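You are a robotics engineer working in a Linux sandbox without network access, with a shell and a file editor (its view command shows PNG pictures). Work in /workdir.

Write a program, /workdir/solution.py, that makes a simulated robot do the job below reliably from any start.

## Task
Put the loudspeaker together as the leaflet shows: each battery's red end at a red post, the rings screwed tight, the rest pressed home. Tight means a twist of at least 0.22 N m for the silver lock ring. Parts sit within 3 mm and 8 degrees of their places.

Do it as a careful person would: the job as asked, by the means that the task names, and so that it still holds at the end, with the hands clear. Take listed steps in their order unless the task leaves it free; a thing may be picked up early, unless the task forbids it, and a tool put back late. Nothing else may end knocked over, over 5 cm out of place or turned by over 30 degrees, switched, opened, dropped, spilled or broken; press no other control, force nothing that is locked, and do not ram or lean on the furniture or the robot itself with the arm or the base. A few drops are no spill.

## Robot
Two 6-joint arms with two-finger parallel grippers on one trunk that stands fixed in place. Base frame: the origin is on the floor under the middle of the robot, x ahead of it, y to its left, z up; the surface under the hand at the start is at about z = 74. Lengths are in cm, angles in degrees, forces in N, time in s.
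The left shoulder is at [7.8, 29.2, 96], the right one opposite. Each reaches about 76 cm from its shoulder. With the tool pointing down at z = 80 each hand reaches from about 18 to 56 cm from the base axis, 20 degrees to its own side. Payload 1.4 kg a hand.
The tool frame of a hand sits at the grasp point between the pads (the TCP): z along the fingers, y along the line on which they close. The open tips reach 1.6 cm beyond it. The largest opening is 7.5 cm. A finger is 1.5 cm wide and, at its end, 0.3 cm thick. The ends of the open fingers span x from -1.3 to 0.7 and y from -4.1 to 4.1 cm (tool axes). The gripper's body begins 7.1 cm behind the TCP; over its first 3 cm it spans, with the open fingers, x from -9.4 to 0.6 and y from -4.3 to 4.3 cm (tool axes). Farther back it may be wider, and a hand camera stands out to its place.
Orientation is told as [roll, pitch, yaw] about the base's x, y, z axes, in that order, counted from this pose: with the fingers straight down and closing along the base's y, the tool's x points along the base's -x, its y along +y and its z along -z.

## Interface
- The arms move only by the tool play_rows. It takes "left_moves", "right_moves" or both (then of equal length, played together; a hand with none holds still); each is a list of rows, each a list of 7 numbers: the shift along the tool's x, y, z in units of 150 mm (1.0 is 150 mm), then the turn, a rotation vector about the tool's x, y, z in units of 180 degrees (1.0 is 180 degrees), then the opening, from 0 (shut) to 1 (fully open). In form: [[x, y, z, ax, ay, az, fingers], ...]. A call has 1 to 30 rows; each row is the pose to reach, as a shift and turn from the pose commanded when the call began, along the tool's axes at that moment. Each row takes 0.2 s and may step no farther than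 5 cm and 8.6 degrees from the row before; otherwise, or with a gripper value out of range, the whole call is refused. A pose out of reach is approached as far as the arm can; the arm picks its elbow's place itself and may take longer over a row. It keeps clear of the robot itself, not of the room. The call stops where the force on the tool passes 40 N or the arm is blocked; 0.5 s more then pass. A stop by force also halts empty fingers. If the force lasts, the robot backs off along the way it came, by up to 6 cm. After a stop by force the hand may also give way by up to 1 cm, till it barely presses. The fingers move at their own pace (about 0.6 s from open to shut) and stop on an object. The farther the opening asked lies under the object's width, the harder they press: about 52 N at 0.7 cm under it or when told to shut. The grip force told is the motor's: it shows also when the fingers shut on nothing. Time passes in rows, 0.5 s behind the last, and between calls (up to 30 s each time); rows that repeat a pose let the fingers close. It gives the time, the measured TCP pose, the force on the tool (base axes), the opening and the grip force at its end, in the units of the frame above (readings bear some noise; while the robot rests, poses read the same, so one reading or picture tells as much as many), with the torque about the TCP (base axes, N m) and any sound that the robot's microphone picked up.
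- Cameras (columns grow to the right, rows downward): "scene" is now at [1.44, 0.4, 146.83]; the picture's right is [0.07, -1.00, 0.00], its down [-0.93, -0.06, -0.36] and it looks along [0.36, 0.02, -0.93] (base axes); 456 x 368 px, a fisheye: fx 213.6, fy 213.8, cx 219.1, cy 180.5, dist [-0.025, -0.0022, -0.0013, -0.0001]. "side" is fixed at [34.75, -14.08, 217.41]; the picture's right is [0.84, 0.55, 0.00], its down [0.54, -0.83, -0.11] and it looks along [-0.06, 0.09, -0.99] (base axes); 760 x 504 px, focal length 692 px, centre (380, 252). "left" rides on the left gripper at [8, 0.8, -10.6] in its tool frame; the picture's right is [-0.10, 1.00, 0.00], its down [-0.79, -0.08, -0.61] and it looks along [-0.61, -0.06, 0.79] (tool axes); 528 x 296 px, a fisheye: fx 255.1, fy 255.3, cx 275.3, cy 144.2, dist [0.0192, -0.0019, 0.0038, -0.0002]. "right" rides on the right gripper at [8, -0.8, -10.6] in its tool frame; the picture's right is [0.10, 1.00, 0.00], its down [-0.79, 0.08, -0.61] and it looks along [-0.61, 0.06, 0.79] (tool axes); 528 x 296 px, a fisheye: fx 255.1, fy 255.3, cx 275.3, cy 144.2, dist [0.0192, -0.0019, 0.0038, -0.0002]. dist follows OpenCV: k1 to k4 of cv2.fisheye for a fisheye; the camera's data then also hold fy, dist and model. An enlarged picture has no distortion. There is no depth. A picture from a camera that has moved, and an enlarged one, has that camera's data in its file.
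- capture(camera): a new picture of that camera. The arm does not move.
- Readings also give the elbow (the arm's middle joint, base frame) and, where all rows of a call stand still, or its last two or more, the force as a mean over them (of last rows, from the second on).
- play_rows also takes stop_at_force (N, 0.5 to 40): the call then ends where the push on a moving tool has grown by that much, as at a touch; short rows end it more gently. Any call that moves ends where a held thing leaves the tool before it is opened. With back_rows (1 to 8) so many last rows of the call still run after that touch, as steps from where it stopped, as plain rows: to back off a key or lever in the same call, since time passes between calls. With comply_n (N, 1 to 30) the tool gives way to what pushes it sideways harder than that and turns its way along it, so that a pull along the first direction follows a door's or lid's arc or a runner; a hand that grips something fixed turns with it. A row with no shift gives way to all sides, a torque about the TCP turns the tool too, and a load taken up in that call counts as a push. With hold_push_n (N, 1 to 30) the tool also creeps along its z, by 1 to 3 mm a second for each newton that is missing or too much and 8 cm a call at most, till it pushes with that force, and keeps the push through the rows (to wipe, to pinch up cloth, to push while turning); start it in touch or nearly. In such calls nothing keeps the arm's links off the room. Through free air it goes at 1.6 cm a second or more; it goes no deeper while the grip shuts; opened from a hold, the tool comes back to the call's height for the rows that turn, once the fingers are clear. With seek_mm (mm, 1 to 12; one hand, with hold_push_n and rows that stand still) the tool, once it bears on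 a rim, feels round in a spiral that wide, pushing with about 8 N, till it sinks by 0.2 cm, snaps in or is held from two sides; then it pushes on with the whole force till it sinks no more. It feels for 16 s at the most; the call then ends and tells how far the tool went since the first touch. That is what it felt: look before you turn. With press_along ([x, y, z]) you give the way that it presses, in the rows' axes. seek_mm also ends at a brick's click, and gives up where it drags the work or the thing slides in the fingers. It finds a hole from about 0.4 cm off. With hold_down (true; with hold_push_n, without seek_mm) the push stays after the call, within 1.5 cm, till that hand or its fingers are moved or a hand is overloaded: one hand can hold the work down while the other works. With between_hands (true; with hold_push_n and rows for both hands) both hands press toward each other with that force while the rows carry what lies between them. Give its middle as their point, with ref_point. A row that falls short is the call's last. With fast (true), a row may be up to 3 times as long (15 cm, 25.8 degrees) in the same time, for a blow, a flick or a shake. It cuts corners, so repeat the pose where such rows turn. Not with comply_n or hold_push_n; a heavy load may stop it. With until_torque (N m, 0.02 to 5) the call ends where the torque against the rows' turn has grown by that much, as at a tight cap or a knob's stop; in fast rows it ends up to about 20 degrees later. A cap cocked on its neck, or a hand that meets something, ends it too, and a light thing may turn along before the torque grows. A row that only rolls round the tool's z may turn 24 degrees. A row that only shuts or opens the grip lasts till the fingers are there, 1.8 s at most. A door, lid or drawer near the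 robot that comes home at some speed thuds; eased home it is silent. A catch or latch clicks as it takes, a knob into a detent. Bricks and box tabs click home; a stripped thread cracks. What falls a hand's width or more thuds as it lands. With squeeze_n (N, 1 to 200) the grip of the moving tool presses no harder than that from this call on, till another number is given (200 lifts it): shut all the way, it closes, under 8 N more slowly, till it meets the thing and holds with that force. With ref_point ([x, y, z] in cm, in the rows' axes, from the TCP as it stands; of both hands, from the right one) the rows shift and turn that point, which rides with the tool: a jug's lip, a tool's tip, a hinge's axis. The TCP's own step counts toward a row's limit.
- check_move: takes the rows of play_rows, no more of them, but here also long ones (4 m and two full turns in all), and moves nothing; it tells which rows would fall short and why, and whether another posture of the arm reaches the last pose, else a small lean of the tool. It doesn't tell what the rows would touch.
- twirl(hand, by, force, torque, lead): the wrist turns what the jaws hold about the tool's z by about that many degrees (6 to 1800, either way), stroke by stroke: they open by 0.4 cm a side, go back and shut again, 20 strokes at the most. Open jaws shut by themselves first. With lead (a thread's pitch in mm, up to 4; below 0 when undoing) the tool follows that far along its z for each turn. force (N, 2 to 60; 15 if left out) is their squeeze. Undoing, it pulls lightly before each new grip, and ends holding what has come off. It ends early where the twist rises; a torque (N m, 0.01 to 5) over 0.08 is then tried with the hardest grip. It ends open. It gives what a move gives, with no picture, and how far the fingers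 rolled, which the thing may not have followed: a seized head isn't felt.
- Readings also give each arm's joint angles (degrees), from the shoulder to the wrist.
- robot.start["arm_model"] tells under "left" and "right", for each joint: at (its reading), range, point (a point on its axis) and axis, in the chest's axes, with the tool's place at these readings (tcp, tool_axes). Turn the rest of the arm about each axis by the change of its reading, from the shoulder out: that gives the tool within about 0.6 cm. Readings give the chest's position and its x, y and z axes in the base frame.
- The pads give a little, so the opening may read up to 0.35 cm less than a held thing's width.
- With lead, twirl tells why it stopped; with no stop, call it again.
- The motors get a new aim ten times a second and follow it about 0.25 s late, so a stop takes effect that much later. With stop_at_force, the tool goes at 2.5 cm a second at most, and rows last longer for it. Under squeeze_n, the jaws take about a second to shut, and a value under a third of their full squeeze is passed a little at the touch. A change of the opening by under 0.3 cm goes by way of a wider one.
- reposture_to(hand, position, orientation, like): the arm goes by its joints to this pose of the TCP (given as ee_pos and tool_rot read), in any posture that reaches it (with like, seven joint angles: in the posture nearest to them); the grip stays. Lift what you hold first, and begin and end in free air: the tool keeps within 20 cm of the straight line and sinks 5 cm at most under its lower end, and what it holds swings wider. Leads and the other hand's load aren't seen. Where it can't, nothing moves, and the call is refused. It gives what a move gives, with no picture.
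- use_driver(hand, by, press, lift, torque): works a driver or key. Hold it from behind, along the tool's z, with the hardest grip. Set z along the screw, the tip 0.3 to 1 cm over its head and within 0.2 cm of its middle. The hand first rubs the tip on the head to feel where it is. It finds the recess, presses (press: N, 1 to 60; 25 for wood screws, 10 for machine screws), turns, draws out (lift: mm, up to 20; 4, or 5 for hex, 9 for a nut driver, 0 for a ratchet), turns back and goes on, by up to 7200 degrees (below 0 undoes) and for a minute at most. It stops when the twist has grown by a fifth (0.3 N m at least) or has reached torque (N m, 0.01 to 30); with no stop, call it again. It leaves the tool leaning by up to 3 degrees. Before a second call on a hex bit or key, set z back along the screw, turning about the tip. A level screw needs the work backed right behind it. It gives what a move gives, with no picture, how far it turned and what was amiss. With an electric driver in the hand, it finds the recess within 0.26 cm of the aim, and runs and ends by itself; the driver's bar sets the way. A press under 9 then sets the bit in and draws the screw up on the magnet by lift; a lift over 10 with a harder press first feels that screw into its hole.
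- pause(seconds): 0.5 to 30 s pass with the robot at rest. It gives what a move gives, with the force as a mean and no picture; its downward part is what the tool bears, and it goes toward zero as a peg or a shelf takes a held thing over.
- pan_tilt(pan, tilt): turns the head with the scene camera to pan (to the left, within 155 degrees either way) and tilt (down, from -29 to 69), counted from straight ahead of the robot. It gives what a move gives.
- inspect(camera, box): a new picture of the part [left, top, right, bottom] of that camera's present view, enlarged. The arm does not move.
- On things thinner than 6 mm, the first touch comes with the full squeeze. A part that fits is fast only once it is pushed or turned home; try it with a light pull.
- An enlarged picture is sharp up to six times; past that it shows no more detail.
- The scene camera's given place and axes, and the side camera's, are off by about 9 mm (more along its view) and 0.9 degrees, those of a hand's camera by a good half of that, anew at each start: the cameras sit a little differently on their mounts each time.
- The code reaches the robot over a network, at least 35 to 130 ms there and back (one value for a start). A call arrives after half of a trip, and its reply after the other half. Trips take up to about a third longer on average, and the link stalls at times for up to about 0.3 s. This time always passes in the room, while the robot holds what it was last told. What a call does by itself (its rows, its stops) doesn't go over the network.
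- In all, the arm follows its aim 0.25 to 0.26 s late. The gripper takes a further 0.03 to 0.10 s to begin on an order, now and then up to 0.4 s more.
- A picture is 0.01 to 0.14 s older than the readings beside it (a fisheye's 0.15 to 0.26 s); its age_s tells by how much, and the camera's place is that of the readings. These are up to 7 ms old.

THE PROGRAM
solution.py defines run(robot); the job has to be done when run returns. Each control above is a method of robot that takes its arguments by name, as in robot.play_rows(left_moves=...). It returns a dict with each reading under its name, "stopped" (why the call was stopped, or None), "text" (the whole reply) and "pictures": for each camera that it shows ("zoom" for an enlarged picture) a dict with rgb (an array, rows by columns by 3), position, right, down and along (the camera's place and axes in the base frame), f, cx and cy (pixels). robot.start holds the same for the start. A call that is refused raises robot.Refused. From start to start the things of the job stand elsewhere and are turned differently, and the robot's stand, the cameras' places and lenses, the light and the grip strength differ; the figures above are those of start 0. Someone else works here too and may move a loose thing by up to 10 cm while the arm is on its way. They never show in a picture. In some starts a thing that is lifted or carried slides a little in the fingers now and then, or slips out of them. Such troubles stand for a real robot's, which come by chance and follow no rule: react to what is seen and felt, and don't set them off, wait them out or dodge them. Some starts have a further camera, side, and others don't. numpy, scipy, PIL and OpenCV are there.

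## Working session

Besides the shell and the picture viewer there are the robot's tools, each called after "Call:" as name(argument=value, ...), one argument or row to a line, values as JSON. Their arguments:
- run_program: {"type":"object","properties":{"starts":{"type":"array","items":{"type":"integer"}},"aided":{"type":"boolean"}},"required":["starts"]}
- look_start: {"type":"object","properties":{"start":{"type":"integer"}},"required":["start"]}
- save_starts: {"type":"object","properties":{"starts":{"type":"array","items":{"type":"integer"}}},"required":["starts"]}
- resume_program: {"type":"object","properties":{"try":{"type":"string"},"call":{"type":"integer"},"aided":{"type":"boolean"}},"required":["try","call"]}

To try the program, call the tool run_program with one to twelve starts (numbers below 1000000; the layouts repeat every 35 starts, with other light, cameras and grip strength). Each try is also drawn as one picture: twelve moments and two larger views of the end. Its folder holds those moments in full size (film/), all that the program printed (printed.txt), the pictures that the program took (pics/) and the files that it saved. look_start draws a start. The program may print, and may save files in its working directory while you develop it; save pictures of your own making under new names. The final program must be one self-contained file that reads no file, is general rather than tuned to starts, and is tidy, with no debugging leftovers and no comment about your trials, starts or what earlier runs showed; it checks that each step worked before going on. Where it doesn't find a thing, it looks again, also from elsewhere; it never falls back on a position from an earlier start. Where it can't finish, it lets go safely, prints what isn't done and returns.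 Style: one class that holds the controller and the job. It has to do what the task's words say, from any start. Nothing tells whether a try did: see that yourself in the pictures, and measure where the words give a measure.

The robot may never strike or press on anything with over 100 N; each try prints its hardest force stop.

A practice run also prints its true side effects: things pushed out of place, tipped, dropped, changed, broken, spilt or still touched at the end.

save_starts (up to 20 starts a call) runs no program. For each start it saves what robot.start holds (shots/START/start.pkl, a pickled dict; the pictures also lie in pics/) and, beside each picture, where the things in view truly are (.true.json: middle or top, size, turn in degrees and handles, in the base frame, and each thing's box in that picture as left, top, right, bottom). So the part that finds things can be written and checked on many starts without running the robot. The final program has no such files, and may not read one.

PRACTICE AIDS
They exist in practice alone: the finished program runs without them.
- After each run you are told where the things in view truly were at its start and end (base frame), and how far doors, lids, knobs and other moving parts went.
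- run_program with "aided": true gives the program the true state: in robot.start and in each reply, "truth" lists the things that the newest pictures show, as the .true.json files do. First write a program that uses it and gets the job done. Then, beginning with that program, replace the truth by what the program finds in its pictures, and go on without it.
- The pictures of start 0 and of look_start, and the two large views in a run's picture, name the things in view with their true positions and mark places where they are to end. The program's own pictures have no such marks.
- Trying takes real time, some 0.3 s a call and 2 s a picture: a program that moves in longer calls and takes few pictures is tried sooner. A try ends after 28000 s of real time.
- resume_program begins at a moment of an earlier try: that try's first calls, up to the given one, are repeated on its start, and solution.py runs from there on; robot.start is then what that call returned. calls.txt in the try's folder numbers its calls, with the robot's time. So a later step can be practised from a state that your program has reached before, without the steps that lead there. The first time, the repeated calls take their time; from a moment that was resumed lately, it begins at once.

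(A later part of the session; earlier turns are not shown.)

```bash
cd /workdir; cat src/00* src/10* src/20*
```

```text
"""Assembles the portable loudspeaker with two arms, guided by the head and hand cameras.

Lengths are in cm and angles in degrees.  A pose is a 4 x 4 matrix.
"""
from contextlib import suppress
from functools import lru_cache
from types import SimpleNamespace as Record

import cv2
import numpy as np
from scipy import ndimage
from scipy.spatial.transform import Rotation

X, Y, Z = np.eye(3)


# ---------------------------------------------------------------- poses

def turn(axis, degrees):
    """The pose that turns about an axis through the origin."""
    return twist(np.r_[0, 0, 0, unit(axis) * np.radians(degrees)])


def twist(six):
    """The pose of a shift and a rotation vector (radians)."""
    pose = np.eye(4)
    pose[:3, :3] = cv2.Rodrigues(np.array(six[3:], float))[0]
    pose[:3, 3] = six[:3]
    return pose


def untwist(pose):
    return np.r_[pose[:3, 3], Rotation.from_matrix(pose[:3, :3]).as_rotvec()]


def shift(*vector):
    pose = np.eye(4)
    pose[:3, 3] = np.ravel(vector)
    return pose


def inverse(pose):
    back = np.eye(4)
    back[:3, :3] = pose[:3, :3].T
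    back[:3, 3] = -pose[:3, 3] @ pose[:3, :3]
    return back


def apply(pose, points):
    return np.asarray(points, float) @ pose[:3, :3].T + pose[:3, 3]


def placed(pose, point):
    """The same orientation at another point."""
    return shift(np.asarray(point) - pose[:3, 3]) @ pose


def unit(vectors):
    vectors = np.asarray(vectors, float)
    return vectors / (np.linalg.norm(vectors, axis=-1, keepdims=True) + 1e-12)


def length(vector):
    return float(np.linalg.norm(vector))


def angle(a, b):
    return float(np.degrees(np.arccos(np.clip(unit(a) @ unit(b), -1, 1))))


def swing(a, b):
    """The least rotation that takes direction a to direction b."""
    axis = np.cross(a, b)
    if length(axis) < 1e-9:
        axis = np.cross(a, X if abs(unit(a)[0]) < 0.9 else Y)
    return turn(axis, angle(a, b))


def heading(vector):
    return float(np.degrees(np.arctan2(vector[1], vector[0])))


def wrap(degrees):
    return (degrees + 180) % 360 - 180


def apart(a, b):
    """Distance and angle between two poses."""
    six = untwist(inverse(a) @ b)
    return length(six[:3]), np.degrees(length(six[3:]))


def between(a, b, share):
    return a @ twist(untwist(inverse(a) @ b) * share)


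def thinned(points, gap):
    """One of the points from each cell of a grid."""
    _, first = np.unique(np.floor(points / gap) @ [1, 1e4, 1e8], return_index=True)
    return points[first]


def motion_about(point, six):
    """The pose that turns about a point and shifts it."""
    return shift(point + six[:3]) @ twist(np.r_[0, 0, 0, six[3:]]) @ shift(-point)


def motion_between(pivot, before, after):
    """Shift of a body's pivot and its turn, in outer axes."""
    return np.r_[apply(after, pivot) - apply(before, pivot), untwist(after @ inverse(before))[3:]]


def covariance(shifts, turns):
    return np.diag(np.r_[np.broadcast_to(shifts, 3), np.radians(np.broadcast_to(turns, 3))] ** 2)


# ---------------------------------------------------------------- solid models

VOXEL = 0.05
AIR, DARK, LIGHT, TEAL, BLUE, PURPLE, RED, ORANGE, YELLOW, METAL, GROUND = range(11)
PALETTE = np.array([(np.nan,) * 3, (55, 55, 55), (190, 190, 185), (25, 110, 110), (110, 130, 195), (100, 55, 150),
                    (185, 40, 35), (190, 100, 35), (215, 180, 50), (np.nan,) * 3, (175, 167, 149)], np.float32)


def lathe(colour, profile, at=(0, 0), core=(0, 0)):
    """A solid whose (radius, z) profile runs round a point or a core rectangle. AIR cuts away."""
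    return Record(colour=colour, profile=np.array(profile, float), at=np.array(at, float),
                  core=np.array(core, float), paint=False)


def paint(solid):
    """A solid that only colours what is there."""
    return Record(**{**vars(solid), 'paint': True})


def rod(colour, radius, low, high, at=(0, 0), bevel=0.0, core=(0, 0)):
    top = [(radius, high - bevel), (radius - bevel, high)] if bevel else [(radius, high)]
    return lathe(colour, [(radius, low)] + top, at, core)


def block(colour, size, low, high, at=(0, 0), corner=0.02, bevel=0.0):
    return rod(colour, corner, low, high, at, bevel, np.array(size) / 2 - corner)


def outline(solid):
    """Mesh edges of one solid: ends, the normals of the two faces, and whether it is a crease."""
    steps = 12 if solid.profile[:, 0].max() > 0.7 else 5 if solid.profile[:, 0].max() > 0.1 else 1
    corners = [(1, 1), (-1, 1), (-1, -1), (1, -1)]
    count = steps + 1 if solid.core.any() else steps
    bearing = np.concatenate([(k + np.arange(count) / steps) * np.pi / 2 for k in range(4)])
    hub = solid.at + np.repeat(corners, count, axis=0) * solid.core
    radius, z = solid.profile.T
    grid = np.empty((len(bearing), len(z), 3))
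    grid[..., :2] = hub[:, None] + np.c_[np.cos(bearing), np.sin(bearing)][:, None] * radius[:, None]
    grid[..., 2] = z
    slope = np.vstack([(1, 0), unit(np.diff(solid.profile, axis=0)), (-1, 0)])
    middle = (bearing + np.r_[bearing[1:], 2 * np.pi]) / 2
    face = np.empty((len(bearing), len(slope), 3))
    face[..., :2] = np.c_[np.cos(middle), np.sin(middle)][:, None] * slope[:, 1:]
    face[..., 2] = -slope[:, 0]
    if solid.colour == AIR:
        face = -face
    rings = grid, np.roll(grid, -1, 0), face[:, :-1], face[:, 1:]
    ribs = grid[:, :-1], grid[:, 1:], face[:, 1:-1], np.roll(face, 1, 0)[:, 1:-1]
    start, end, one, other = (np.vstack([a.reshape(-1, 3), b.reshape(-1, 3)]) for a, b in zip(rings, ribs))
    return start, end, one, other, np.sum(one * other, 1) < 0.85


def build_shape(solids, spacing=0.12, frame=np.eye(4)):
    """Voxels, edge samples and surface points of solids that are given in `frame`."""
    start, end, one, other, crease = map(np.concatenate, zip(*(outline(s) for s in solids if not s.paint)))
    low = start.min(0) - 0.3
    voxels = np.zeros(np.ceil((start.max(0) + 0.3 - low) / VOXEL).astype(int), np.uint8)
    x, y, z = (low[k] + (np.arange(voxels.shape[k]) + 0.5) * VOXEL for k in range(3))
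    for solid in solids:
        dx = np.abs(x - solid.at[0])[:, None] - solid.core[0]
        dy = np.abs(y - solid.at[1])[None, :] - solid.core[1]
        distance = np.hypot(dx.clip(0), dy.clip(0)) + np.maximum(dx, dy).clip(None, 0)
        radius = np.interp(z, solid.profile[:, 1], solid.profile[:, 0], -99, -99)
        for k in np.flatnonzero(radius > -99):
            voxels[(distance <= radius[k]) & ((voxels[..., k] > 0) | (not solid.paint)), k] = solid.colour
    shape = Record(voxels=voxels, into=shift(-low) @ inverse(frame))

    span = np.linalg.norm(end - start, axis=1)
    counts = np.ceil(span / spacing).astype(int)
    edge = np.repeat(np.arange(len(span)), counts)
    share = np.concatenate([(np.arange(n) + 0.5) / n for n in counts if n])[:, None]
    points = apply(frame, start[edge] * (1 - share) + end[edge] * share)
    around = unit(np.argwhere(np.ones((4, 4, 4))) - 1.5)
    free = colours_at(shape, points[:, None] + 0.1 * around) == AIR
    keep = (free.mean(1) > 0.1) & (free.mean(1) < 0.95)
    rotation = frame[:3, :3].T
    shape.edge, shape.share = edge[keep], share[keep]
    shape.points = points[keep]
    shape.clear = shape.points + 0.07 * unit(free[keep] @ around)
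    shape.tangents = unit(end - start)[shape.edge] @ rotation
    shape.faces = one[shape.edge] @ rotation, other[shape.edge] @ rotation
    shape.crease = crease[shape.edge]
    shape.weights = (span / counts.clip(1))[shape.edge]

    skin = (np.argwhere((voxels > 0) & ~ndimage.binary_erosion(voxels > 0)) + 0.5) * VOXEL
    shape.skin, shape.specks = (apply(inverse(shape.into), thinned(skin, gap)) for gap in (0.1, 0.35))
    shape.low, shape.high = shape.points.min(0), shape.points.max(0)
    shape.middle, shape.radius = (shape.low + shape.high) / 2, length(shape.high - shape.low) / 2
    return shape


def colours_at(shape, points):
    cell = (apply(shape.into, points) / VOXEL).astype(np.int32)
    size = shape.voxels.shape
    return shape.voxels[tuple(cell[..., k].clip(0, size[k] - 1) for k in range(3))]


def cast(shape, origins, directions):
    """The colour that each ray (in the shape's frame) meets first; AIR where it meets nothing."""
    ends = (np.array([shape.low - 0.1, shape.high + 0.1])[:, None] - origins) / (directions + 1e-9)
    near, far = ends.min(0).max(1).clip(0), ends.max(0).min(1)
    found = np.zeros(len(directions), np.uint8)
    rays = np.flatnonzero(far > near)
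    origins = np.broadcast_to(origins, directions.shape)
    while len(rays):
        depth = near[rays, None] + np.arange(16) * 0.08
        met = colours_at(shape, origins[rays, None] + depth[..., None] * directions[rays, None])
        found[rays] = met[np.arange(len(rays)), (met > 0).argmax(1)]
        near[rays] += 16 * 0.08
        rays = rays[(found[rays] == AIR) & (near[rays] < far[rays])]
    return found


def contrast_scale(rgb):
    """Colours on a scale on which edges between dark faces count as much as those between light ones."""
    logs = np.log(rgb + 40)
    grey = logs.mean(-1, keepdims=True)
    return grey + 1.6 * (logs - grey)


def colours_behind(bodies, points, eye, backdrop):
    """The colour seen at each point, taking the bodies in their order."""
    found = np.full(len(points), AIR, np.uint8)
    for shape, pose in bodies:
        rays = np.flatnonzero(found == AIR)
        local = apply(inverse(pose), points[rays])
        directions = unit(local - apply(inverse(pose), eye))
        found[rays] = cast(shape, local - 0.3 * directions, directions)
    return np.where(found == AIR, backdrop, found)


def visible_edges(bodies, eye, screens=(), backdrop=GROUND):
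    """Edge samples of (shape, pose) bodies seen from `eye`, with the change of colour across each."""
    seen = []
    for shape, pose in bodies:
        sight = apply(inverse(pose), eye) - shape.points
        one, other = (np.sum(sight * face, 1) > 0 for face in shape.faces)
        index = np.flatnonzero((one != other) | (shape.crease & one))
        all_bodies = [(shape, pose)] + [body for body in [*bodies[::-1], *screens] if body[1] is not pose]
        for screen, place in all_bodies:
            local = apply(inverse(place) @ pose, shape.clear[index])
            index = index[cast(screen, local, unit(apply(inverse(place), eye) - local)) == AIR]
        points, tangents = apply(pose, shape.points[index]), shape.tangents[index] @ pose[:3, :3].T
        across = 0.08 * unit(np.cross(tangents, points - eye))
        after, before = (contrast_scale(PALETTE[colours_behind(all_bodies, points + side * across, eye, backdrop)])
                         for side in (1, -1))
        change = np.nan_to_num(after - before)
        change = unit(change) * (np.linalg.norm(change, axis=1, keepdims=True) > 0.5)
        seen.append((points, tangents, shape.weights[index], change.astype(np.float32)))
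    return tuple(map(np.concatenate, zip(*seen)))


# ---------------------------------------------------------------- fitting models to pictures

JOG = np.array([0.25, 0.25, 0.25, 0.03, 0.03, 0.03])


def edge_source(bodies, screens=(), backdrop=GROUND):
    """A function that gives the visible edges for an eye, worked out anew only when the eye has moved."""
    known = []

    def edges_at(eye):
        if not known or length(eye - known[0]) > 0.02 * length(eye - apply(bodies[0][1], bodies[0][0].middle)):
            known[:] = eye, visible_edges(bodies, eye, screens, backdrop)
        return known[1]
    return edges_at


def make_view(rgb, f, centre, pose):
    """A pinhole picture; `pose` has the picture's right, down and along as its axes."""
    return Record(image=rgb.astype(np.float32), f=f, centre=np.array(centre, float), pose=pose,
                  usable=np.ones(rgb.shape[:2], np.float32), blurred={})


def view_of(picture):
    pose = shift(picture['position'])
    pose[:3, :3] = Rotation.from_matrix(np.c_[picture['right'], picture['down'], picture['along']]).as_matrix()
    return make_view(picture['rgb'], picture['f'], (picture['cx'] - 0.5, picture['cy'] - 0.5), pose)


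def seen_from(view, pose):
    """The same picture with another camera pose and a mask of its own."""
    return Record(**{**vars(view), 'pose': pose, 'usable': view.usable.copy()})


def zoom_box(lens, direction, half_angle, least):
    """The part of a fisheye's picture that lies round a direction given in the camera's axes."""
    size = np.array(lens['rgb'].shape[1::-1])
    middle = [lens['cx'], lens['cy']] + lens['f'] * np.radians(angle(direction, Z)) * unit(direction[:2])
    half = np.minimum(max(lens['f'] * half_angle, least / 2), size / 2)
    middle = middle.clip(half, size - half)
    return [int(edge) for edge in (*(middle - half), *(middle + half))]


def project(view, points):
    local = apply(inverse(view.pose), points)
    return view.f * local[..., :2] / local[..., 2:].clip(0.5) + view.centre


def sight_lines(view, pixels):
    flat = (np.asarray(pixels, float) - view.centre) / view.f
    return unit(np.concatenate([flat, np.ones_like(flat[..., :1])], -1) @ view.pose[:3, :3].T)


def sample(image, pixels, outside=None):
    """Bilinear samples at a 2-d array of pixels."""
    border = cv2.BORDER_REPLICATE if outside is None else cv2.BORDER_CONSTANT
    return cv2.remap(image, pixels.astype(np.float32), None, cv2.INTER_LINEAR, borderMode=border,
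                     borderValue=outside or 0)


def contrast_image(view, blur):
    """The picture blurred and on the contrast scale, worked out once for each blur."""
    blur = round(blur * 4) / 4
    if blur not in view.blurred:
        view.blurred[blur] = contrast_scale(cv2.GaussianBlur(view.image, (0, 0), blur))
    return view.blurred[blur]


def project_edges(view, edges):
    """The usable edge samples with their pixels and normals in the picture."""
    points, tangents, weights, _ = edges
    pixels = project(view, points)
    along = project(view, points + 0.01 * tangents) - pixels
    keep = sample(view.usable, pixels[None], 0)[0] > 0.99 if len(points) else np.zeros(0, bool)
    return keep, pixels[keep], unit(along[keep])[:, ::-1] * [1, -1], weights[keep]


def nearest_edges(image, pixels, normals, changes, reach):
    """Offset (px) and contrast of the likeliest picture edge along each normal."""
    steps = np.arange(-np.ceil(2 * reach) - 2, np.ceil(2 * reach) + 2.1, 0.5)
    lines = pixels[:, None] + steps[:, None] * normals[:, None]
    aside = normals[:, None, ::-1] * [1.5, -1.5]
    colours = sum(sample(image, lines + k * aside) for k in (-1, 0, 1)) / 3
    change = colours[:, 2:] - colours[:, :-2]
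    slope = np.sqrt(np.einsum('nkc,nkc->nk', change, change)) + 1e-6
    likeness = np.einsum('nkc,nc->nk', change, changes) / slope + ~changes.any(1, keepdims=True)
    slope *= (0.5 + 2.5 * likeness).clip(0.01, 1)
    before, here, after, steps = slope[:, :-2], slope[:, 1:-1], slope[:, 2:], steps[2:-2]
    merit = ((here >= before) & (here > after)) * here / (here + 0.08) * np.exp(-0.5 * (steps / reach) ** 2)
    best = np.arange(len(pixels)), merit.argmax(1)
    before, here, after = before[best], here[best], after[best]
    offset = steps[best[1]] + 0.25 * ((after - before) / (2 * here - before - after + 1e-6)).clip(-1, 1)
    return offset, here * (merit[best] > 0)


def fit_pose(view, edges_at, pose, spread, reach=0.15, pivot=(0, 0, 0), prior=None):
    """Moves a model till its edges lie on the picture's.

    `edges_at(eye)` gives the edge samples in the model's frame, `spread` the covariance of `prior`
    (shifts and turns about `pivot`, in the view's outer axes) and `reach` how far `pose` may be off.
    The result tells the pose, the share of the edges that were found and the information matrix.
    """
    prior = pose if prior is None else prior
    stiffness = np.linalg.inv(spread)
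    scale = view.f / length(apply(pose, pivot) - view.pose[:3, 3])
    result = Record(pose=pose, support=0.0, merit=0.0, share=0.0, length=0.0, information=0 * stiffness)
    reaches = np.geomspace(max(reach * scale, 2.0), 1.0, 4)
    for reach in np.r_[reaches, 1.0]:
        image = contrast_image(view, max(0.7, reach / 4))
        points, tangents, weights, changes = edges_at(apply(inverse(pose), view.pose[:3, 3]))
        for _ in range(3):
            edges = apply(pose, points), tangents @ pose[:3, :3].T, weights, changes
            keep, pixels, normals, lengths = project_edges(view, edges)
            if keep.sum() < 12:
                return result
            offset, contrast = nearest_edges(image, pixels, normals, changes[keep], reach)
            spots, centre = edges[0][keep], apply(pose, pivot)
            local = apply(inverse(view.pose), spots)
            pull = np.c_[normals, -np.sum(normals * local[:, :2], 1) / local[:, 2]] * view.f / local[:, 2:]
            pull = pull @ view.pose[:3, :3].T
            jacobian = np.c_[pull, np.cross(spots - centre, pull)]
            strength = contrast ** 2 / (contrast ** 2 + 0.04 ** 2)
            drift = motion_between(pivot, prior, pose)
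            step = np.zeros(6)
            for _ in range(4):
                agree = 1 / (1 + ((offset - jacobian @ step) / (0.7 * reach)) ** 2)
                weighted = jacobian.T * (lengths * strength * agree ** 2 * 3 / reach ** 2)
                step = np.linalg.solve(weighted @ jacobian + stiffness, weighted @ offset - stiffness @ drift)
            pose = motion_about(centre, step) @ pose
    support = float(strength / (1 + (offset / 1.5) ** 4) @ lengths / lengths.sum())
    return Record(pose=pose, support=support, merit=support - 0.05 * np.log(1 + drift @ stiffness @ drift / 6),
                  share=float(lengths.sum() / weights.sum()), length=float(lengths.sum()), information=weighted @ jacobian)


def best_fit(view, edges_at, starts, spread, reach, pivot, prior, enough=0.8):
    """The best fit from several starts; while it is not good enough, it is jogged and tried again."""
    fit = max((fit_pose(view, edges_at, start, spread, reach, pivot, prior) for start in starts), key=lambda fit: fit.merit)
    for jog in np.random.default_rng(0).normal(size=(6, 6)):
        if 0.35 < fit.support < enough:
            start = motion_about(apply(fit.pose, pivot), jog * np.minimum(np.sqrt(np.diag(spread)), JOG)) @ fit.pose
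            fit = max(fit, fit_pose(view, edges_at, start, spread, reach, pivot, prior), key=lambda fit: fit.merit)
    return fit


def look_at(view, point, radius, step):
    """The view turned to face `point` and resampled to `step` cm a pixel there."""
    line = point - view.pose[:3, 3]
    pose = placed(swing(view.pose[:3, 2], line) @ view.pose, view.pose[:3, 3])
    half = int(radius / step)
    patch = make_view(np.zeros((2 * half + 1,) * 2 + (3,)), length(line) / step, (half, half), pose)
    grid = np.stack(np.meshgrid(*[np.arange(2 * half + 1)] * 2), -1)
    pixels = project(view, pose[:3, 3] + 10 * sight_lines(patch, grid))
    patch.image = sample(cv2.GaussianBlur(view.image, (0, 0), max(0.3, 0.4 * view.f / patch.f)), pixels)
    patch.usable = sample(view.usable, pixels, 0)
    return patch


def edge_maps(patch):
    """How strongly each pixel looks like an edge: for eight lines of the normal, then for 16 ways to the light."""
    image = contrast_image(patch, 0.7)
    dx, dy = (cv2.Sobel(image, cv2.CV_32F, k, 1 - k) / 8 for k in (1, 0))
    maps = np.empty((3, 8) + image.shape[:2], np.float32)
    for k, bearing in enumerate(np.arange(8, dtype=np.float32) * np.pi / 8):
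        across = dx * np.cos(bearing) + dy * np.sin(bearing)
        along = np.linalg.norm(dy * np.cos(bearing) - dx * np.sin(bearing), axis=2)
        rise = across.sum(2) / np.sqrt(np.float32(3))
        for kind, (slope, half) in enumerate([(np.linalg.norm(across, axis=2), 0.05), (rise, 0.12), (-rise, 0.12)]):
            slope = (slope - 0.7 * along).clip(0)
            slope = cv2.GaussianBlur(slope / (slope + half), (0, 0), 0.6)
            maps[kind, k] = np.where(patch.usable > 0.99, slope - 0.6 * cv2.blur(slope, (9, 9)), 0.05) * (1 + (kind > 0))
    return maps.reshape(24, *image.shape[:2])


def slide(maps, layers, pixels, weights, margin):
    """The weighted sum of maps[layer] under a set of pixels, for every shift up to `margin`."""
    size = 2 * margin + 1
    x, y = (np.rint(pixels).astype(int) - margin).clip(0, maps.shape[1] - size).T
    windows = np.lib.stride_tricks.sliding_window_view(maps, (size, size), (1, 2))
    return np.tensordot(weights.astype(np.float32), windows[layers, y, x], 1)


def slide_edges(patch, maps, edges, margin):
    """Mean edge response of a model for every shift of its picture."""
    points, tangents, weights, changes = edges
    skip = len(points) // 500 + 1
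    pixels = project(patch, points[::skip])
    along = project(patch, points[::skip] + 0.01 * tangents[::skip]) - pixels
    bearing, rise = np.rint(np.arctan2(-along[:, 0], along[:, 1]) * 8 / np.pi).astype(int), changes[::skip].sum(1)
    layers = np.where(np.abs(rise) > 1.2, 8 + (bearing + 8 * (rise < 0)) % 16, bearing % 8)
    return slide(maps, layers, pixels, weights[::skip] / weights[::skip].sum(), margin)


def moved_edges(edges_at, pose, eye):
    points, tangents, weights, changes = edges_at(apply(inverse(pose), eye))
    return apply(pose, points), tangents @ pose[:3, :3].T, weights, changes


def search_pose(view, edges_at, poses, pivot, radius, doubt, step):
    """The best of some poses, each also swung about the camera by up to `doubt` cm at the pivot."""
    eye = view.pose[:3, 3]
    patch = look_at(view, apply(poses[0], pivot), radius + doubt, step)
    maps, margin = edge_maps(patch), int(doubt / step)
    found = []
    for pose in poses:
        scores = slide_edges(patch, maps, moved_edges(edges_at, pose, eye), margin)
        row, column = np.unravel_index(scores.argmax(), scores.shape)
        line = sight_lines(patch, patch.centre + [column - margin, row - margin])
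        found.append((scores.max(), shift(eye) @ swing(patch.pose[:3, 2], line) @ shift(-eye) @ pose))
    return [pose for _, pose in sorted(found, key=lambda item: -item[0])]cat: 'src/00*': No such file or directory
```

```bash
cd /workdir; cat src/25* src/28* src/30*
```

```text
# ---------------------------------------------------------------- the gripper's shape

FINGER_OUTLINE = np.array([(0.65, 2.03, -4.21), (0.64, 0.755, -1.14), (0.62, 0.283, 1.55), (0.62, 0.13, 1.62),
                           (0.54, 0.01, 1.616), (-0.47, 0.006, 1.593), (-1.745, 0.007, 0.18), (-4.4, 0.185, -2.75)])
FINGER_SECTIONS = [(1.62, -0.47, 0.63, 0.3), (-1.14, -2.95, 0.65, 0.76), (-5.6, -7.0, 0.7, 2.65)]


def finger_edges(opening):
    """Edge samples of the fingers' outline as the hand's camera sees it."""
    points, tangents = [], []
    for side in (1, -1):
        corners = (FINGER_OUTLINE + [0, opening / 2, 0]) * [1, side, 1]
        for a, b in zip(corners, corners[1:]):
            count = int(length(b - a) / 0.12) + 2
            points.append(a + (np.arange(count)[:, None] + 0.5) / count * (b - a))
            tangents.append(np.tile(unit(b - a), (count, 1)))
    points = np.vstack(points)
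    return points, np.vstack(tangents), np.full(len(points), 0.12), np.zeros((len(points), 3), np.float32)


def box_corners(xs, ys, zs):
    return np.array([(x, y, z) for x in xs for y in ys for z in zs], float)


def gripper_pieces(opening):
    """Convex pieces, as corners in the tool frame: two tips, two finger roots and the slide."""
    pieces = []
    for sections in zip(FINGER_SECTIONS, FINGER_SECTIONS[1:]):
        for side in (1, -1):
            pieces.append(np.vstack([box_corners((back, front), side * (opening / 2 + np.array([0, thick])), [z])
                                     for z, back, front, thick in sections]))
    half = max(4.6, opening / 2 + 2.8)
    return pieces + [box_corners((-9.4, 0.9), (-half, half), (-5.5, -9.5))]


def mask_convex(view, pieces, margin):
    """Marks what convex pieces cover, and `margin` pixels round them, as unusable."""
    for corners in pieces:
        hull = cv2.convexHull(project(view, corners).clip(-9000, 9000).astype(np.int32))
        cv2.fillConvexPoly(view.usable, hull, 0)
        cv2.polylines(view.usable, [hull], True, 0, 2 * margin + 1)


HAND_CORNERS = np.vstack([box_corners((6.6, 9.4), (-2.1, 2.1), (-9.2, -12.2)), gripper_pieces(7.5)[-1],
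                          box_corners((-8, -0.5), (-3.5, 3.5), [-21]), box_corners([0], (-4, 4), [1.6])])
CAMERA_BODY = box_corners((-0.85, 0, 0.85), (-0.85, 0.85), (-1.8, -0.85, 0.1))


def filled(corners, gap):
    """Points on the sides of a box with eight corners, about `gap` apart."""
    grid = corners.reshape(2, 2, 2, 3)
    counts = [int(np.linalg.norm(np.diff(grid, axis=k), axis=-1).max() / gap) + 2 for k in range(3)]
    blends = [np.c_[np.linspace(1, 0, n), np.linspace(0, 1, n)] for n in counts]
    points = np.einsum('ai,bj,ck,ijkd->abcd', *blends, grid)
    side = np.ones(counts, bool)
    side[1:-1, 1:-1, 1:-1] = False
    return points[side]


@lru_cache(None)
def gripper_points(narrow, wide):
    """Points on the fingertips and on the rest of the hand while the jaws move between two openings."""
    tips, rest = [], [filled(gripper_pieces(wide)[-1], 2.0), filled(box_corners((-8, -0.5), (-3.5, 3.5), (-10, -21)), 3.6),
                      np.linspace((1, 0, -11.2), (6.5, 0, -11.2), 6)]
    for side in (1, -1):
        for z in np.arange(1.62, -5.6, -0.3):
            back, front, thick = (np.interp(-z, *np.array(FINGER_SECTIONS).T[[0, k]] * [[-1], [1]]) for k in (1, 2, 3))
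            xs = np.linspace(back, front, 4 if z > 1.5 else 3)
            if z > -1.2:
                tips += [(x, side * (wide / 2 + thick), z) for x in xs]
                tips += [(x, side * narrow / 2, z) for x in (xs if z > 1.5 else (back, front))]
            elif round(z / 0.3) % 2:
                rest.append([(x, side * y, z) for x in xs for y in (narrow / 2, wide / 2 + thick)])
    return np.array(tips), np.vstack(rest)


def hand_points(arm, narrow, wide):
    """The gripper's points, with those of this arm's camera added to the rest."""
    tips, rest = gripper_points(round(narrow, 1), round(wide, 1))
    return tips, np.vstack([rest, apply(arm.mount, CAMERA_BODY)])


def depth_in_finger(points):
    """How far points lie inside the outline of a finger's face."""
    x, z = points[..., 0], points[..., 2]
    return np.minimum(np.minimum(0.63 - x, 1.6 - z), 0.744 * (x + 0.47) + 0.668 * (1.6 - z))


# ---------------------------------------------------------------- the arms

SIDES = {'left': 1, 'right': -1}
TOOL_DOWN = np.diag([-1.0, 1, -1, 1])
WRIST = np.array([-4.4, 0, -16.63])
LINKS = [((6, 0, 96), Z), ((2, 0, 0), Y), ((0, 0, 26.4), Y), ((24.5, 0, 6), Y), ((0, 0, -7.4), X), ((0, 0, 0), Z)]
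JOINT_LOW = np.array([-100, -80, -68, -176, -86, -116])
JOINT_HIGH = np.array([100, 110, 80, -4, 86, 116])


def joint_frames(hand, joints):
    """The frame behind each joint, and last the tool's, for one set of angles or a stack of them."""
    pose, frames = shift(0, 30 * SIDES[hand], 0), []
    for (link, axis), joint in zip(LINKS, np.radians(joints).T):
        cross = np.zeros((4, 4))
        cross[:3, :3] = np.cross(np.eye(3), axis)
        pose = pose @ (shift(link) + np.multiply.outer(np.sin(joint), cross)
                       + np.multiply.outer(1 - np.cos(joint), cross @ cross))
        frames.append(pose)
    return frames + [pose @ TOOL_DOWN @ shift(-WRIST)]


def forward(hand, joints):
    return joint_frames(hand, joints)[-1]


def solve_joints(hand, tools):
    """Joint angles for a tool pose or a stack of them; the elbow reads too straight where out of reach."""
    wrist = tools[..., :3, 3] + tools[..., :3, :3] @ WRIST - [6, 30 * SIDES[hand], 96]
    pan = np.arctan2(wrist[..., 1], wrist[..., 0])
    axes, cos, sin = tools[..., :3, :3] * [-1, 1, -1], np.cos(pan)[..., None], np.sin(pan)[..., None]
    out, across = cos * axes[..., 0, :] + sin * axes[..., 1, :], cos * axes[..., 1, :] - sin * axes[..., 0, :]
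    pitch = np.arctan2(out[..., 2], axes[..., 2, 2])
    roll, spin = -np.arcsin(across[..., 2].clip(-1, 1)), np.arctan2(across[..., 0], across[..., 1])
    x = np.hypot(wrist[..., 0], wrist[..., 1]) - 2 + 7.4 * np.sin(pitch)
    z = wrist[..., 2] + 7.4 * np.cos(pitch)
    upper, fore = 26.4, np.hypot(24.5, 6)
    bend = np.arccos(((x * x + z * z - upper ** 2 - fore ** 2) / (2 * upper * fore)).clip(-1, 1))
    shoulder = np.arctan2(x, z) - np.arctan2(fore * np.sin(bend), upper + fore * np.cos(bend))
    elbow = bend - np.arctan2(24.5, 6)
    return np.degrees(np.stack([pan, shoulder, elbow, pitch - shoulder - elbow, roll, spin], -1))


def read_joints(reply, hand):
    """The joint angles of a reply, refined by the tool's place, which is told more finely."""
    told, side = reply[hand + '_joint angles'], SIDES[hand]
    joints = np.array([-side * told[0], told[1], told[3] - 90, told[4] - 90, side * (told[5] - 90), side * told[6]])
    point = forward(hand, joints)[:3, 3]
    effects = np.radians(jacobian(hand, joints, point)[:3])
    return joints + effects.T @ np.linalg.solve(effects @ effects.T + 0.01 * np.eye(3), reply[hand + '_ee_pos'] - point)


def tool_attitude(yaw, tilt, roll=0.0):
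    """The tool facing `yaw`, its fingers swung forward by `tilt` from straight down."""
    return turn(Z, yaw) @ turn(Y, -tilt) @ turn(X, roll) @ TOOL_DOWN


# What is unknown about an arm: joint offsets, sag under its weight, the place of its base, and a
# remainder (shift and turn of the tool) that holds only near the present posture.
OFFSET, SAG, BASE, REMAINDER = slice(0, 6), slice(6, 12), slice(12, 15), slice(15, 21)
ERROR_SPREAD = np.r_[0.8, 0.7, 0.8, 3, 1.8, 3, 0, 0.5, 0.5, 1, 1, 0.5, 1.4, 1.4, 0.4, [0.16] * 3, [0.008] * 3]
STIFFNESS = np.radians([80, 80, 80, 10, 10, 10])
GIVE = 0.03  # cm a newton that a pushing tool reads lower than it is
LEARNING = np.array([0.4, 0.3, 0.3, 0.7, 0.7, 0.7])
RUN_UP = np.array([0.3, 0.85, 0.6, 0.65, 0.65, 0.65])


def burden(joints):
    """The weight that each joint bears, in rough shares."""
    shoulder, elbow, pitch = np.radians(np.cumsum(joints[..., 1:4], -1)).T
    roll, spin = np.radians(joints[..., 4:]).T
    return np.array([0 * spin, np.sin(shoulder), np.cos(elbow), -np.sin(pitch), -np.sin(roll) * np.cos(pitch),
                     np.sin(pitch) * np.sin(spin)]).T


def friction(joints):
    """How far each joint trails its command."""
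    return np.array([0.28, 0.6, 0.5, 0.55, 0.5, 0.5]) + np.array([0, 1.0, 0.25, 0, 0, 0]) * np.abs(burden(joints))


def joint_errors(arm, joints):
    return arm.errors[OFFSET] + arm.errors[SAG] * burden(joints)


def true_joints(arm):
    return arm.joints + joint_errors(arm, arm.joints)


def true_tool(arm):
    tool = shift(arm.errors[BASE]) @ forward(arm.name, true_joints(arm))
    return motion_about(tool[:3, 3], arm.errors[REMAINDER]) @ tool


def true_joints_for(arm, tool):
    return solve_joints(arm.name, shift(-arm.errors[BASE]) @ motion_about(tool[:3, 3], -arm.errors[REMAINDER]) @ tool)


def read_joints_for(arm, tool):
    true = true_joints_for(arm, tool)
    return true - joint_errors(arm, true - joint_errors(arm, true - arm.errors[OFFSET]))


def swung_up(arm, tool, height):
    """The pose from which the shoulder alone lowers the tool by `height` to `tool`."""
    motion = jacobian(arm.name, true_joints_for(arm, tool), tool[:3, 3] - arm.errors[BASE])[:, 1]
    return motion_about(tool[:3, 3], motion * height / motion[2]) @ tool


def jacobian(hand, joints, point):
    """Shift of a point on the tool (cm) and the tool's turn for each radian of each joint."""
    frames = joint_frames(hand, joints)
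    axes = [frame[:3, :3] @ axis for frame, (_, axis) in zip(frames, LINKS)]
    return np.array([np.r_[np.cross(axis, point - frame[:3, 3]), axis] for frame, axis in zip(frames, axes)]).T


def joint_effects(arm, point):
    return np.radians(jacobian(arm.name, true_joints(arm), point - arm.errors[BASE]))


def error_effects(arm, point):
    """How each of an arm's errors shifts and turns the hand about a point."""
    per_degree = joint_effects(arm, point)
    remainder = np.eye(6)
    remainder[:3, 3:] = np.cross(np.eye(3), point - true_tool(arm)[:3, 3]).T
    return np.hstack([per_degree, per_degree * burden(arm.joints), np.eye(6, 3), remainder])


def fewest_joints(effects, miss):
    """Joint steps that remove most of a miss (in tolerances), leaving coarse or needless joints alone."""
    scatter = np.array([0.07, 0.2, 0.35, 0.06, 0.06, 0.08])
    best = np.inf, None
    for choice in range(1, 64):
        used = (choice >> np.arange(6)) % 2 == 1
        step = np.zeros(6)
        step[used] = np.linalg.solve(effects[:, used].T @ effects[:, used] + 0.15 * np.eye(used.sum()),
                                     effects[:, used].T @ miss)
        cost = length(miss - effects @ step) ** 2 + length(effects * scatter * used) ** 2 * 0.5
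        best = min(best, (cost + 0.15 * step @ step + 0.03 * used.sum(), step), key=lambda item: item[0])
    return best[1]


# ---------------------------------------------------------------- the kit

TABLE, MAT, TABLE_EDGE, LEAFLET = 74.0, 75.1, -28.5, 20.5
BAY, COLLAR, DECK = 6.62, 7.1, 3.6
PINS = [(2.47, 9.97), (2.47, -9.97)]
PEGS = [(1.71, 1.8), (0.61, -1.8)]
SHAFT, PORT, TWEETER_HOLES = (-1.4, 0), (1.4, 0), [(0, 2.75), (0, -2.75)]
# Boxes on both sides of the jig's middle line: range ahead, range aside, height over the mat.
FIXTURES = [((-21.45, 7.5), (0, 29.9), 0.0), ((-19.1, -18.6), (6.4, 10.6), 0.45), ((-17.0, -16.5), (6.4, 10.6), 0.45),
            ((-19.3, -16.3), (0, 1.8), 0.8), ((-1.3, 24), (31.9, 70), 5.6), ((1, 22), (35, 70), 9.0)]


def case_solids():
    solids = [block(DARK, (5.97, 24.52), 0, 0.38, corner=0.5), block(DARK, (5.97, 21), 0.38, 2.38, corner=0.5),
              block(AIR, (5.44, 20.47), 0.38, 2.38, corner=0.24)]
    for side, pin, peg in zip((1, -1), PINS, PEGS):
        bay = (0, side * BAY)
        solids += [block(DARK, (3.53, 0.33), 0.38, 2.84, (0, side * 11.4)),
                   block(DARK, (2.52, 7.08), 0.38, 1.02, bay), block(AIR, (2.02, 6.58), 0.38, 1.02, bay),
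                   block(DARK, (4.02, 0.54), 0.38, 0.78, (0, side * 1.8)), rod(LIGHT, 0.24, 0.78, 1.5, peg, 0.1),
                   rod(DARK, 0.5, 0.38, 2.38, pin), rod(DARK, 0.195, 2.38, 3.02, pin, 0.1)]
        for end in (1, -1):
            solids += [block(METAL, (1.2, 0.22), 1.02, 1.89, (0, side * BAY + end * 3.4)),
                       block(LIGHT, (0.586, 2.775), 0, 0.325, (end * 3.353, side * 11.458)),
                       block(LIGHT, (2.2, 0.586), 0, 0.325, (end * 1.96, side * 12.553))]
    return solids


def baffle_solids():
    solids = [lathe(TEAL, [(0.48, 0), (0.55, 0.07), (0.55, 1.13), (0.48, 1.2)], core=(2.45, 9.95))]
    for at in (0, COLLAR), (0, -COLLAR):
        solids += [rod(TEAL, 2.366, 1.2, 2.0, at, 0.07), lathe(AIR, [(2.12, 0), (2.12, 1.93), (2.19, 2.001)], at)]
    for radius, places in (0.8, TWEETER_HOLES + [PORT]), (0.324, [SHAFT]), (0.23, PINS):
        solids += [lathe(AIR, [(radius, 0), (radius, 1.13), (radius + 0.07, 1.201)], at) for at in places]
    return solids


def board_solids():
    return [block(BLUE, (4.4, 5.0), 0, 0.16, corner=0.285), *(rod(AIR, 0.25, 0, 0.16, at) for at in PEGS),
            block(METAL, (1.38, 1.38), 0.16, 1.39, SHAFT), rod(METAL, 0.293, 1.39, 4.0, SHAFT, 0.08),
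            rod(METAL, 0.32, 0.16, 0.91, (-0.5, 1.8)), rod(METAL, 0.32, 0.16, 0.91, (-1.4, 1.8)),
            block(DARK, (0.98, 0.98), 0.16, 0.23, (0.5, 0))]


SOLIDS = {
    'case': case_solids(),
    'battery': [lathe(PURPLE, [(0.815, 0.02), (0.905, 0.11), (0.905, 4.85)]), rod(RED, 0.905, 4.85, 6.38, bevel=0.09),
                paint(rod(METAL, 0.8, 0, 0.1)), paint(rod(METAL, 0.8, 6.3, 6.4)), rod(METAL, 0.353, 6.3, 6.49)],
    'board': board_solids(),
    'baffle': baffle_solids(),
    'woofer': [lathe(METAL, [(1.19, 0), (1.27, 0.08), (1.27, 0.8)]),
               lathe(DARK, [(1.34, 0.8), (2.22, 1.7), (2.22, 1.92), (2.37, 1.921), (2.37, 2.53), (2.3, 2.6)]),
               rod(AIR, 1.99, 2.41, 2.6), lathe(AIR, [(0.555, 2.1), (1.605, 2.41)]), paint(rod(YELLOW, 1.605, 2.0, 2.42)),
               paint(rod(DARK, 0.555, 2.0, 2.42))],
    'ring': [rod(METAL, 2.8, 0, 1.9, bevel=0.07),
             lathe(AIR, [(2.53, 0), (2.53, 1.3), (2.14, 1.301), (2.14, 1.54), (2.41, 1.541), (2.41, 1.9)])],
    'grille': [lathe(DARK, [(2.285, 0), (2.365, 0.08), (2.365, 0.9), (2.265, 1.0)])],
    'tweeter': [lathe(DARK, [(0.695, 0), (0.795, 0.1), (0.795, 1.0)]), rod(ORANGE, 1.143, 1.0, 1.9, bevel=0.08),
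                paint(rod(METAL, 1.2, 1.8, 1.9)), rod(DARK, 0.739, 1.8, 1.9)],
    'tube': [lathe(LIGHT, [(0.72, 0), (0.8, 0.08), (0.8, 1.42), (1.0, 1.421), (1.0, 2.2)]),
             lathe(AIR, [(0.59, 0), (0.59, 2.04), (0.75, 2.201)]), paint(rod(DARK, 0.68, 0.1, 2.0))],
    'knob': [rod(YELLOW, 0.88, 0, 1.5, bevel=0.1), rod(AIR, 0.32, 0, 1.1)],
    'bumper': [block(ORANGE, (5.8, 1.6), 0, 3.2, corner=0.42), block(AIR, (3.8, 0.54), 0, 2.6)],
    'bumper with seam': [lathe(ORANGE, [(0.42, 0), (0.42, 2.7), (0.417, 2.703), (0.416, 2.706), (0.416, 3.2)],
                               core=(2.48, 0.38)), block(AIR, (3.8, 0.54), 0, 2.6)],
}


@lru_cache(None)
def shape_of(kind):
    return build_shape(SOLIDS[kind], 0.2 if kind in ('case', 'baffle') else 0.1)


def middle_of(thing):
    return apply(thing.pose, shape_of(thing.kind).middle)


def hold(width, centre, reach, closing=Y, bearings=(0,), cost=0.0):
    """Two opposite patches that the pads can pinch; `reach` is their half size, across and along."""
    frames = [shift(centre) @ turn(Z, bearing) @ swing(Y, closing) for bearing in bearings]
    return Record(width=width, frames=frames, reach=reach, cost=cost)


def part(marks, seats, entry, snug, holds, spins=36, rests=(0, 180), let_go=0.0, push=10.0, presses=(), twist=2.0,
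         mouth=None):
    """What the job needs to know of a kind of part.

    `marks` are its telling colours, `rests` the tilts at which it can lie and `spins` its symmetry.
    Heights over the seat: at `entry` it first meets the kit, at `mouth` (if that is lower) its own
    hole or blade, under `snug` it is well in, and from `let_go` it may be released and pushed home at
    its `presses`.  It is set in with up to `push` newtons, lined up within `twist` degrees.
    """
    return Record(marks=marks, seats=seats, entry=entry, snug=snug, holds=holds, rests=rests, let_go=let_go, push=push,
                  presses=presses, twist=twist, mouth=mouth or entry,
                  spins=np.array([turn(Z, 360 * k / spins) for k in range(spins)]))


def press(point, opening=0.0, closing=None):
    """A place where the two fingertips push a part home, and the line they must then lie on, if any."""
    return Record(point=np.array(point, float), opening=opening, closing=closing)


ALL_ROUND, BOTH_WAYS = range(0, 360, 15), (0, 180)
PARTS = {
    'battery': part([PURPLE, RED], [shift(0, y, 1.3) @ turn(X, 90) @ shift(0, 0, -3.25) for y in (BAY, -BAY)], 1.4, 0.8,
                    [hold(1.8, (0, 0, 3.25), (0, 1.2)), hold(6.5, (0, 0, 3.25), (0.5, 0.5), Z, BOTH_WAYS, 3)],
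                    rests=(90,), let_go=0.8, push=5, presses=[press((0, 0.83, 3.25), 0.7, X)], twist=1.5),
    'board': part([BLUE], [shift(0, 0, 0.8)], 0.75, 0.25, [hold(0.59, (*SHAFT, 2.8), (0, 1.1), bearings=ALL_ROUND)],
                  spins=1, rests=(0,), push=4, twist=1.0),
    'baffle': part([TEAL], [shift(0, 0, 2.4)], 2.4, 0.35,
                   [hold(4.73, (0, y, 1.6), (0, 0.33), bearings=ALL_ROUND) for y in (COLLAR, -COLLAR)],
                   spins=1, rests=(0,), push=5, presses=[press((0.8, y, 1.2)) for y in (4.1, -4.1)], twist=0.4),
    'woofer': part([DARK, YELLOW], [shift(0, y, 2.5) for y in (COLLAR, -COLLAR)], 1.0, 0.35,
                   [hold(4.7, (0, 0, 2.26), (0, 0.28)), hold(2.5, (0, 0, 0.42), (0, 0.35), cost=2)],
                   rests=(0, 59, 180), let_go=0.25, push=4),
    'ring': part([], [shift(0, y, 3.8) for y in (COLLAR, -COLLAR)], 1.3, 0.65, [hold(5.6, (0, 0, 0.95), (0, 0.85))],
                 rests=(0, 90, 180), push=4),
    'grille': part([DARK], [shift(0, y, 5.33) for y in (COLLAR, -COLLAR)], 0.4, 0.42, [hold(4.7, (0, 0, 0.5), (0, 0.4))],
                   rests=(0, 90), push=6, presses=[press((0, 0, 1.0), 2.0)]),
    'tweeter': part([ORANGE, DARK], [shift(*at, DECK - 1.0) for at in TWEETER_HOLES], 1.0, 0.55,
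                    [hold(2.3, (0, 0, 1.42), (0, 0.4)), hold(1.6, (0, 0, 0.52), (0, 0.42), cost=2),
                     hold(1.9, (0, 0, 0.95), (0.5, 0.5), Z, BOTH_WAYS, 2)],
                    rests=(0, 70, 180), let_go=0.5, presses=[press((0, 0, 1.9), 1.5)]),
    'tube': part([], [shift(*PORT, DECK - 1.42)], 1.42, 0.85,
                 [hold(2.0, (0, 0, 1.8), (0, 0.38)), hold(2.2, (0, 0, 1.1), (0.55, 0.55), Z, BOTH_WAYS, 2)],
                 rests=(0, 81, 180), let_go=0.8, presses=[press((0, 0, 2.2), 1.45)]),
    'knob': part([YELLOW], [shift(*SHAFT, 3.72)], 1.05, 0.55,
                 [hold(1.76, (0, 0, 0.72), (0, 0.65)), hold(1.5, (0, 0, 0.75), (0.5, 0.5), Z, BOTH_WAYS, 2)],
                 rests=(0, 90, 180), let_go=0.5, presses=[press((0, 0, 1.5), 0.3)]),
    'bumper': part([ORANGE], [shift(0, y, 0.4) for y in (11.42, -11.42)], 3.2, 1.55,
                   [hold(1.6, (0, 0, 1.6), (2.4, 1.5)), hold(5.8, (0, 0, 1.6), (0.4, 1.5), X, cost=0.5),
                    hold(3.2, (0, 0, 1.6), (2.4, 0.7), Z, BOTH_WAYS, 1)],
                   spins=2, rests=(0, 90, 180), let_go=1.5, presses=[press((0, 0, 3.2))], twist=1.0, mouth=2.44),
}
```

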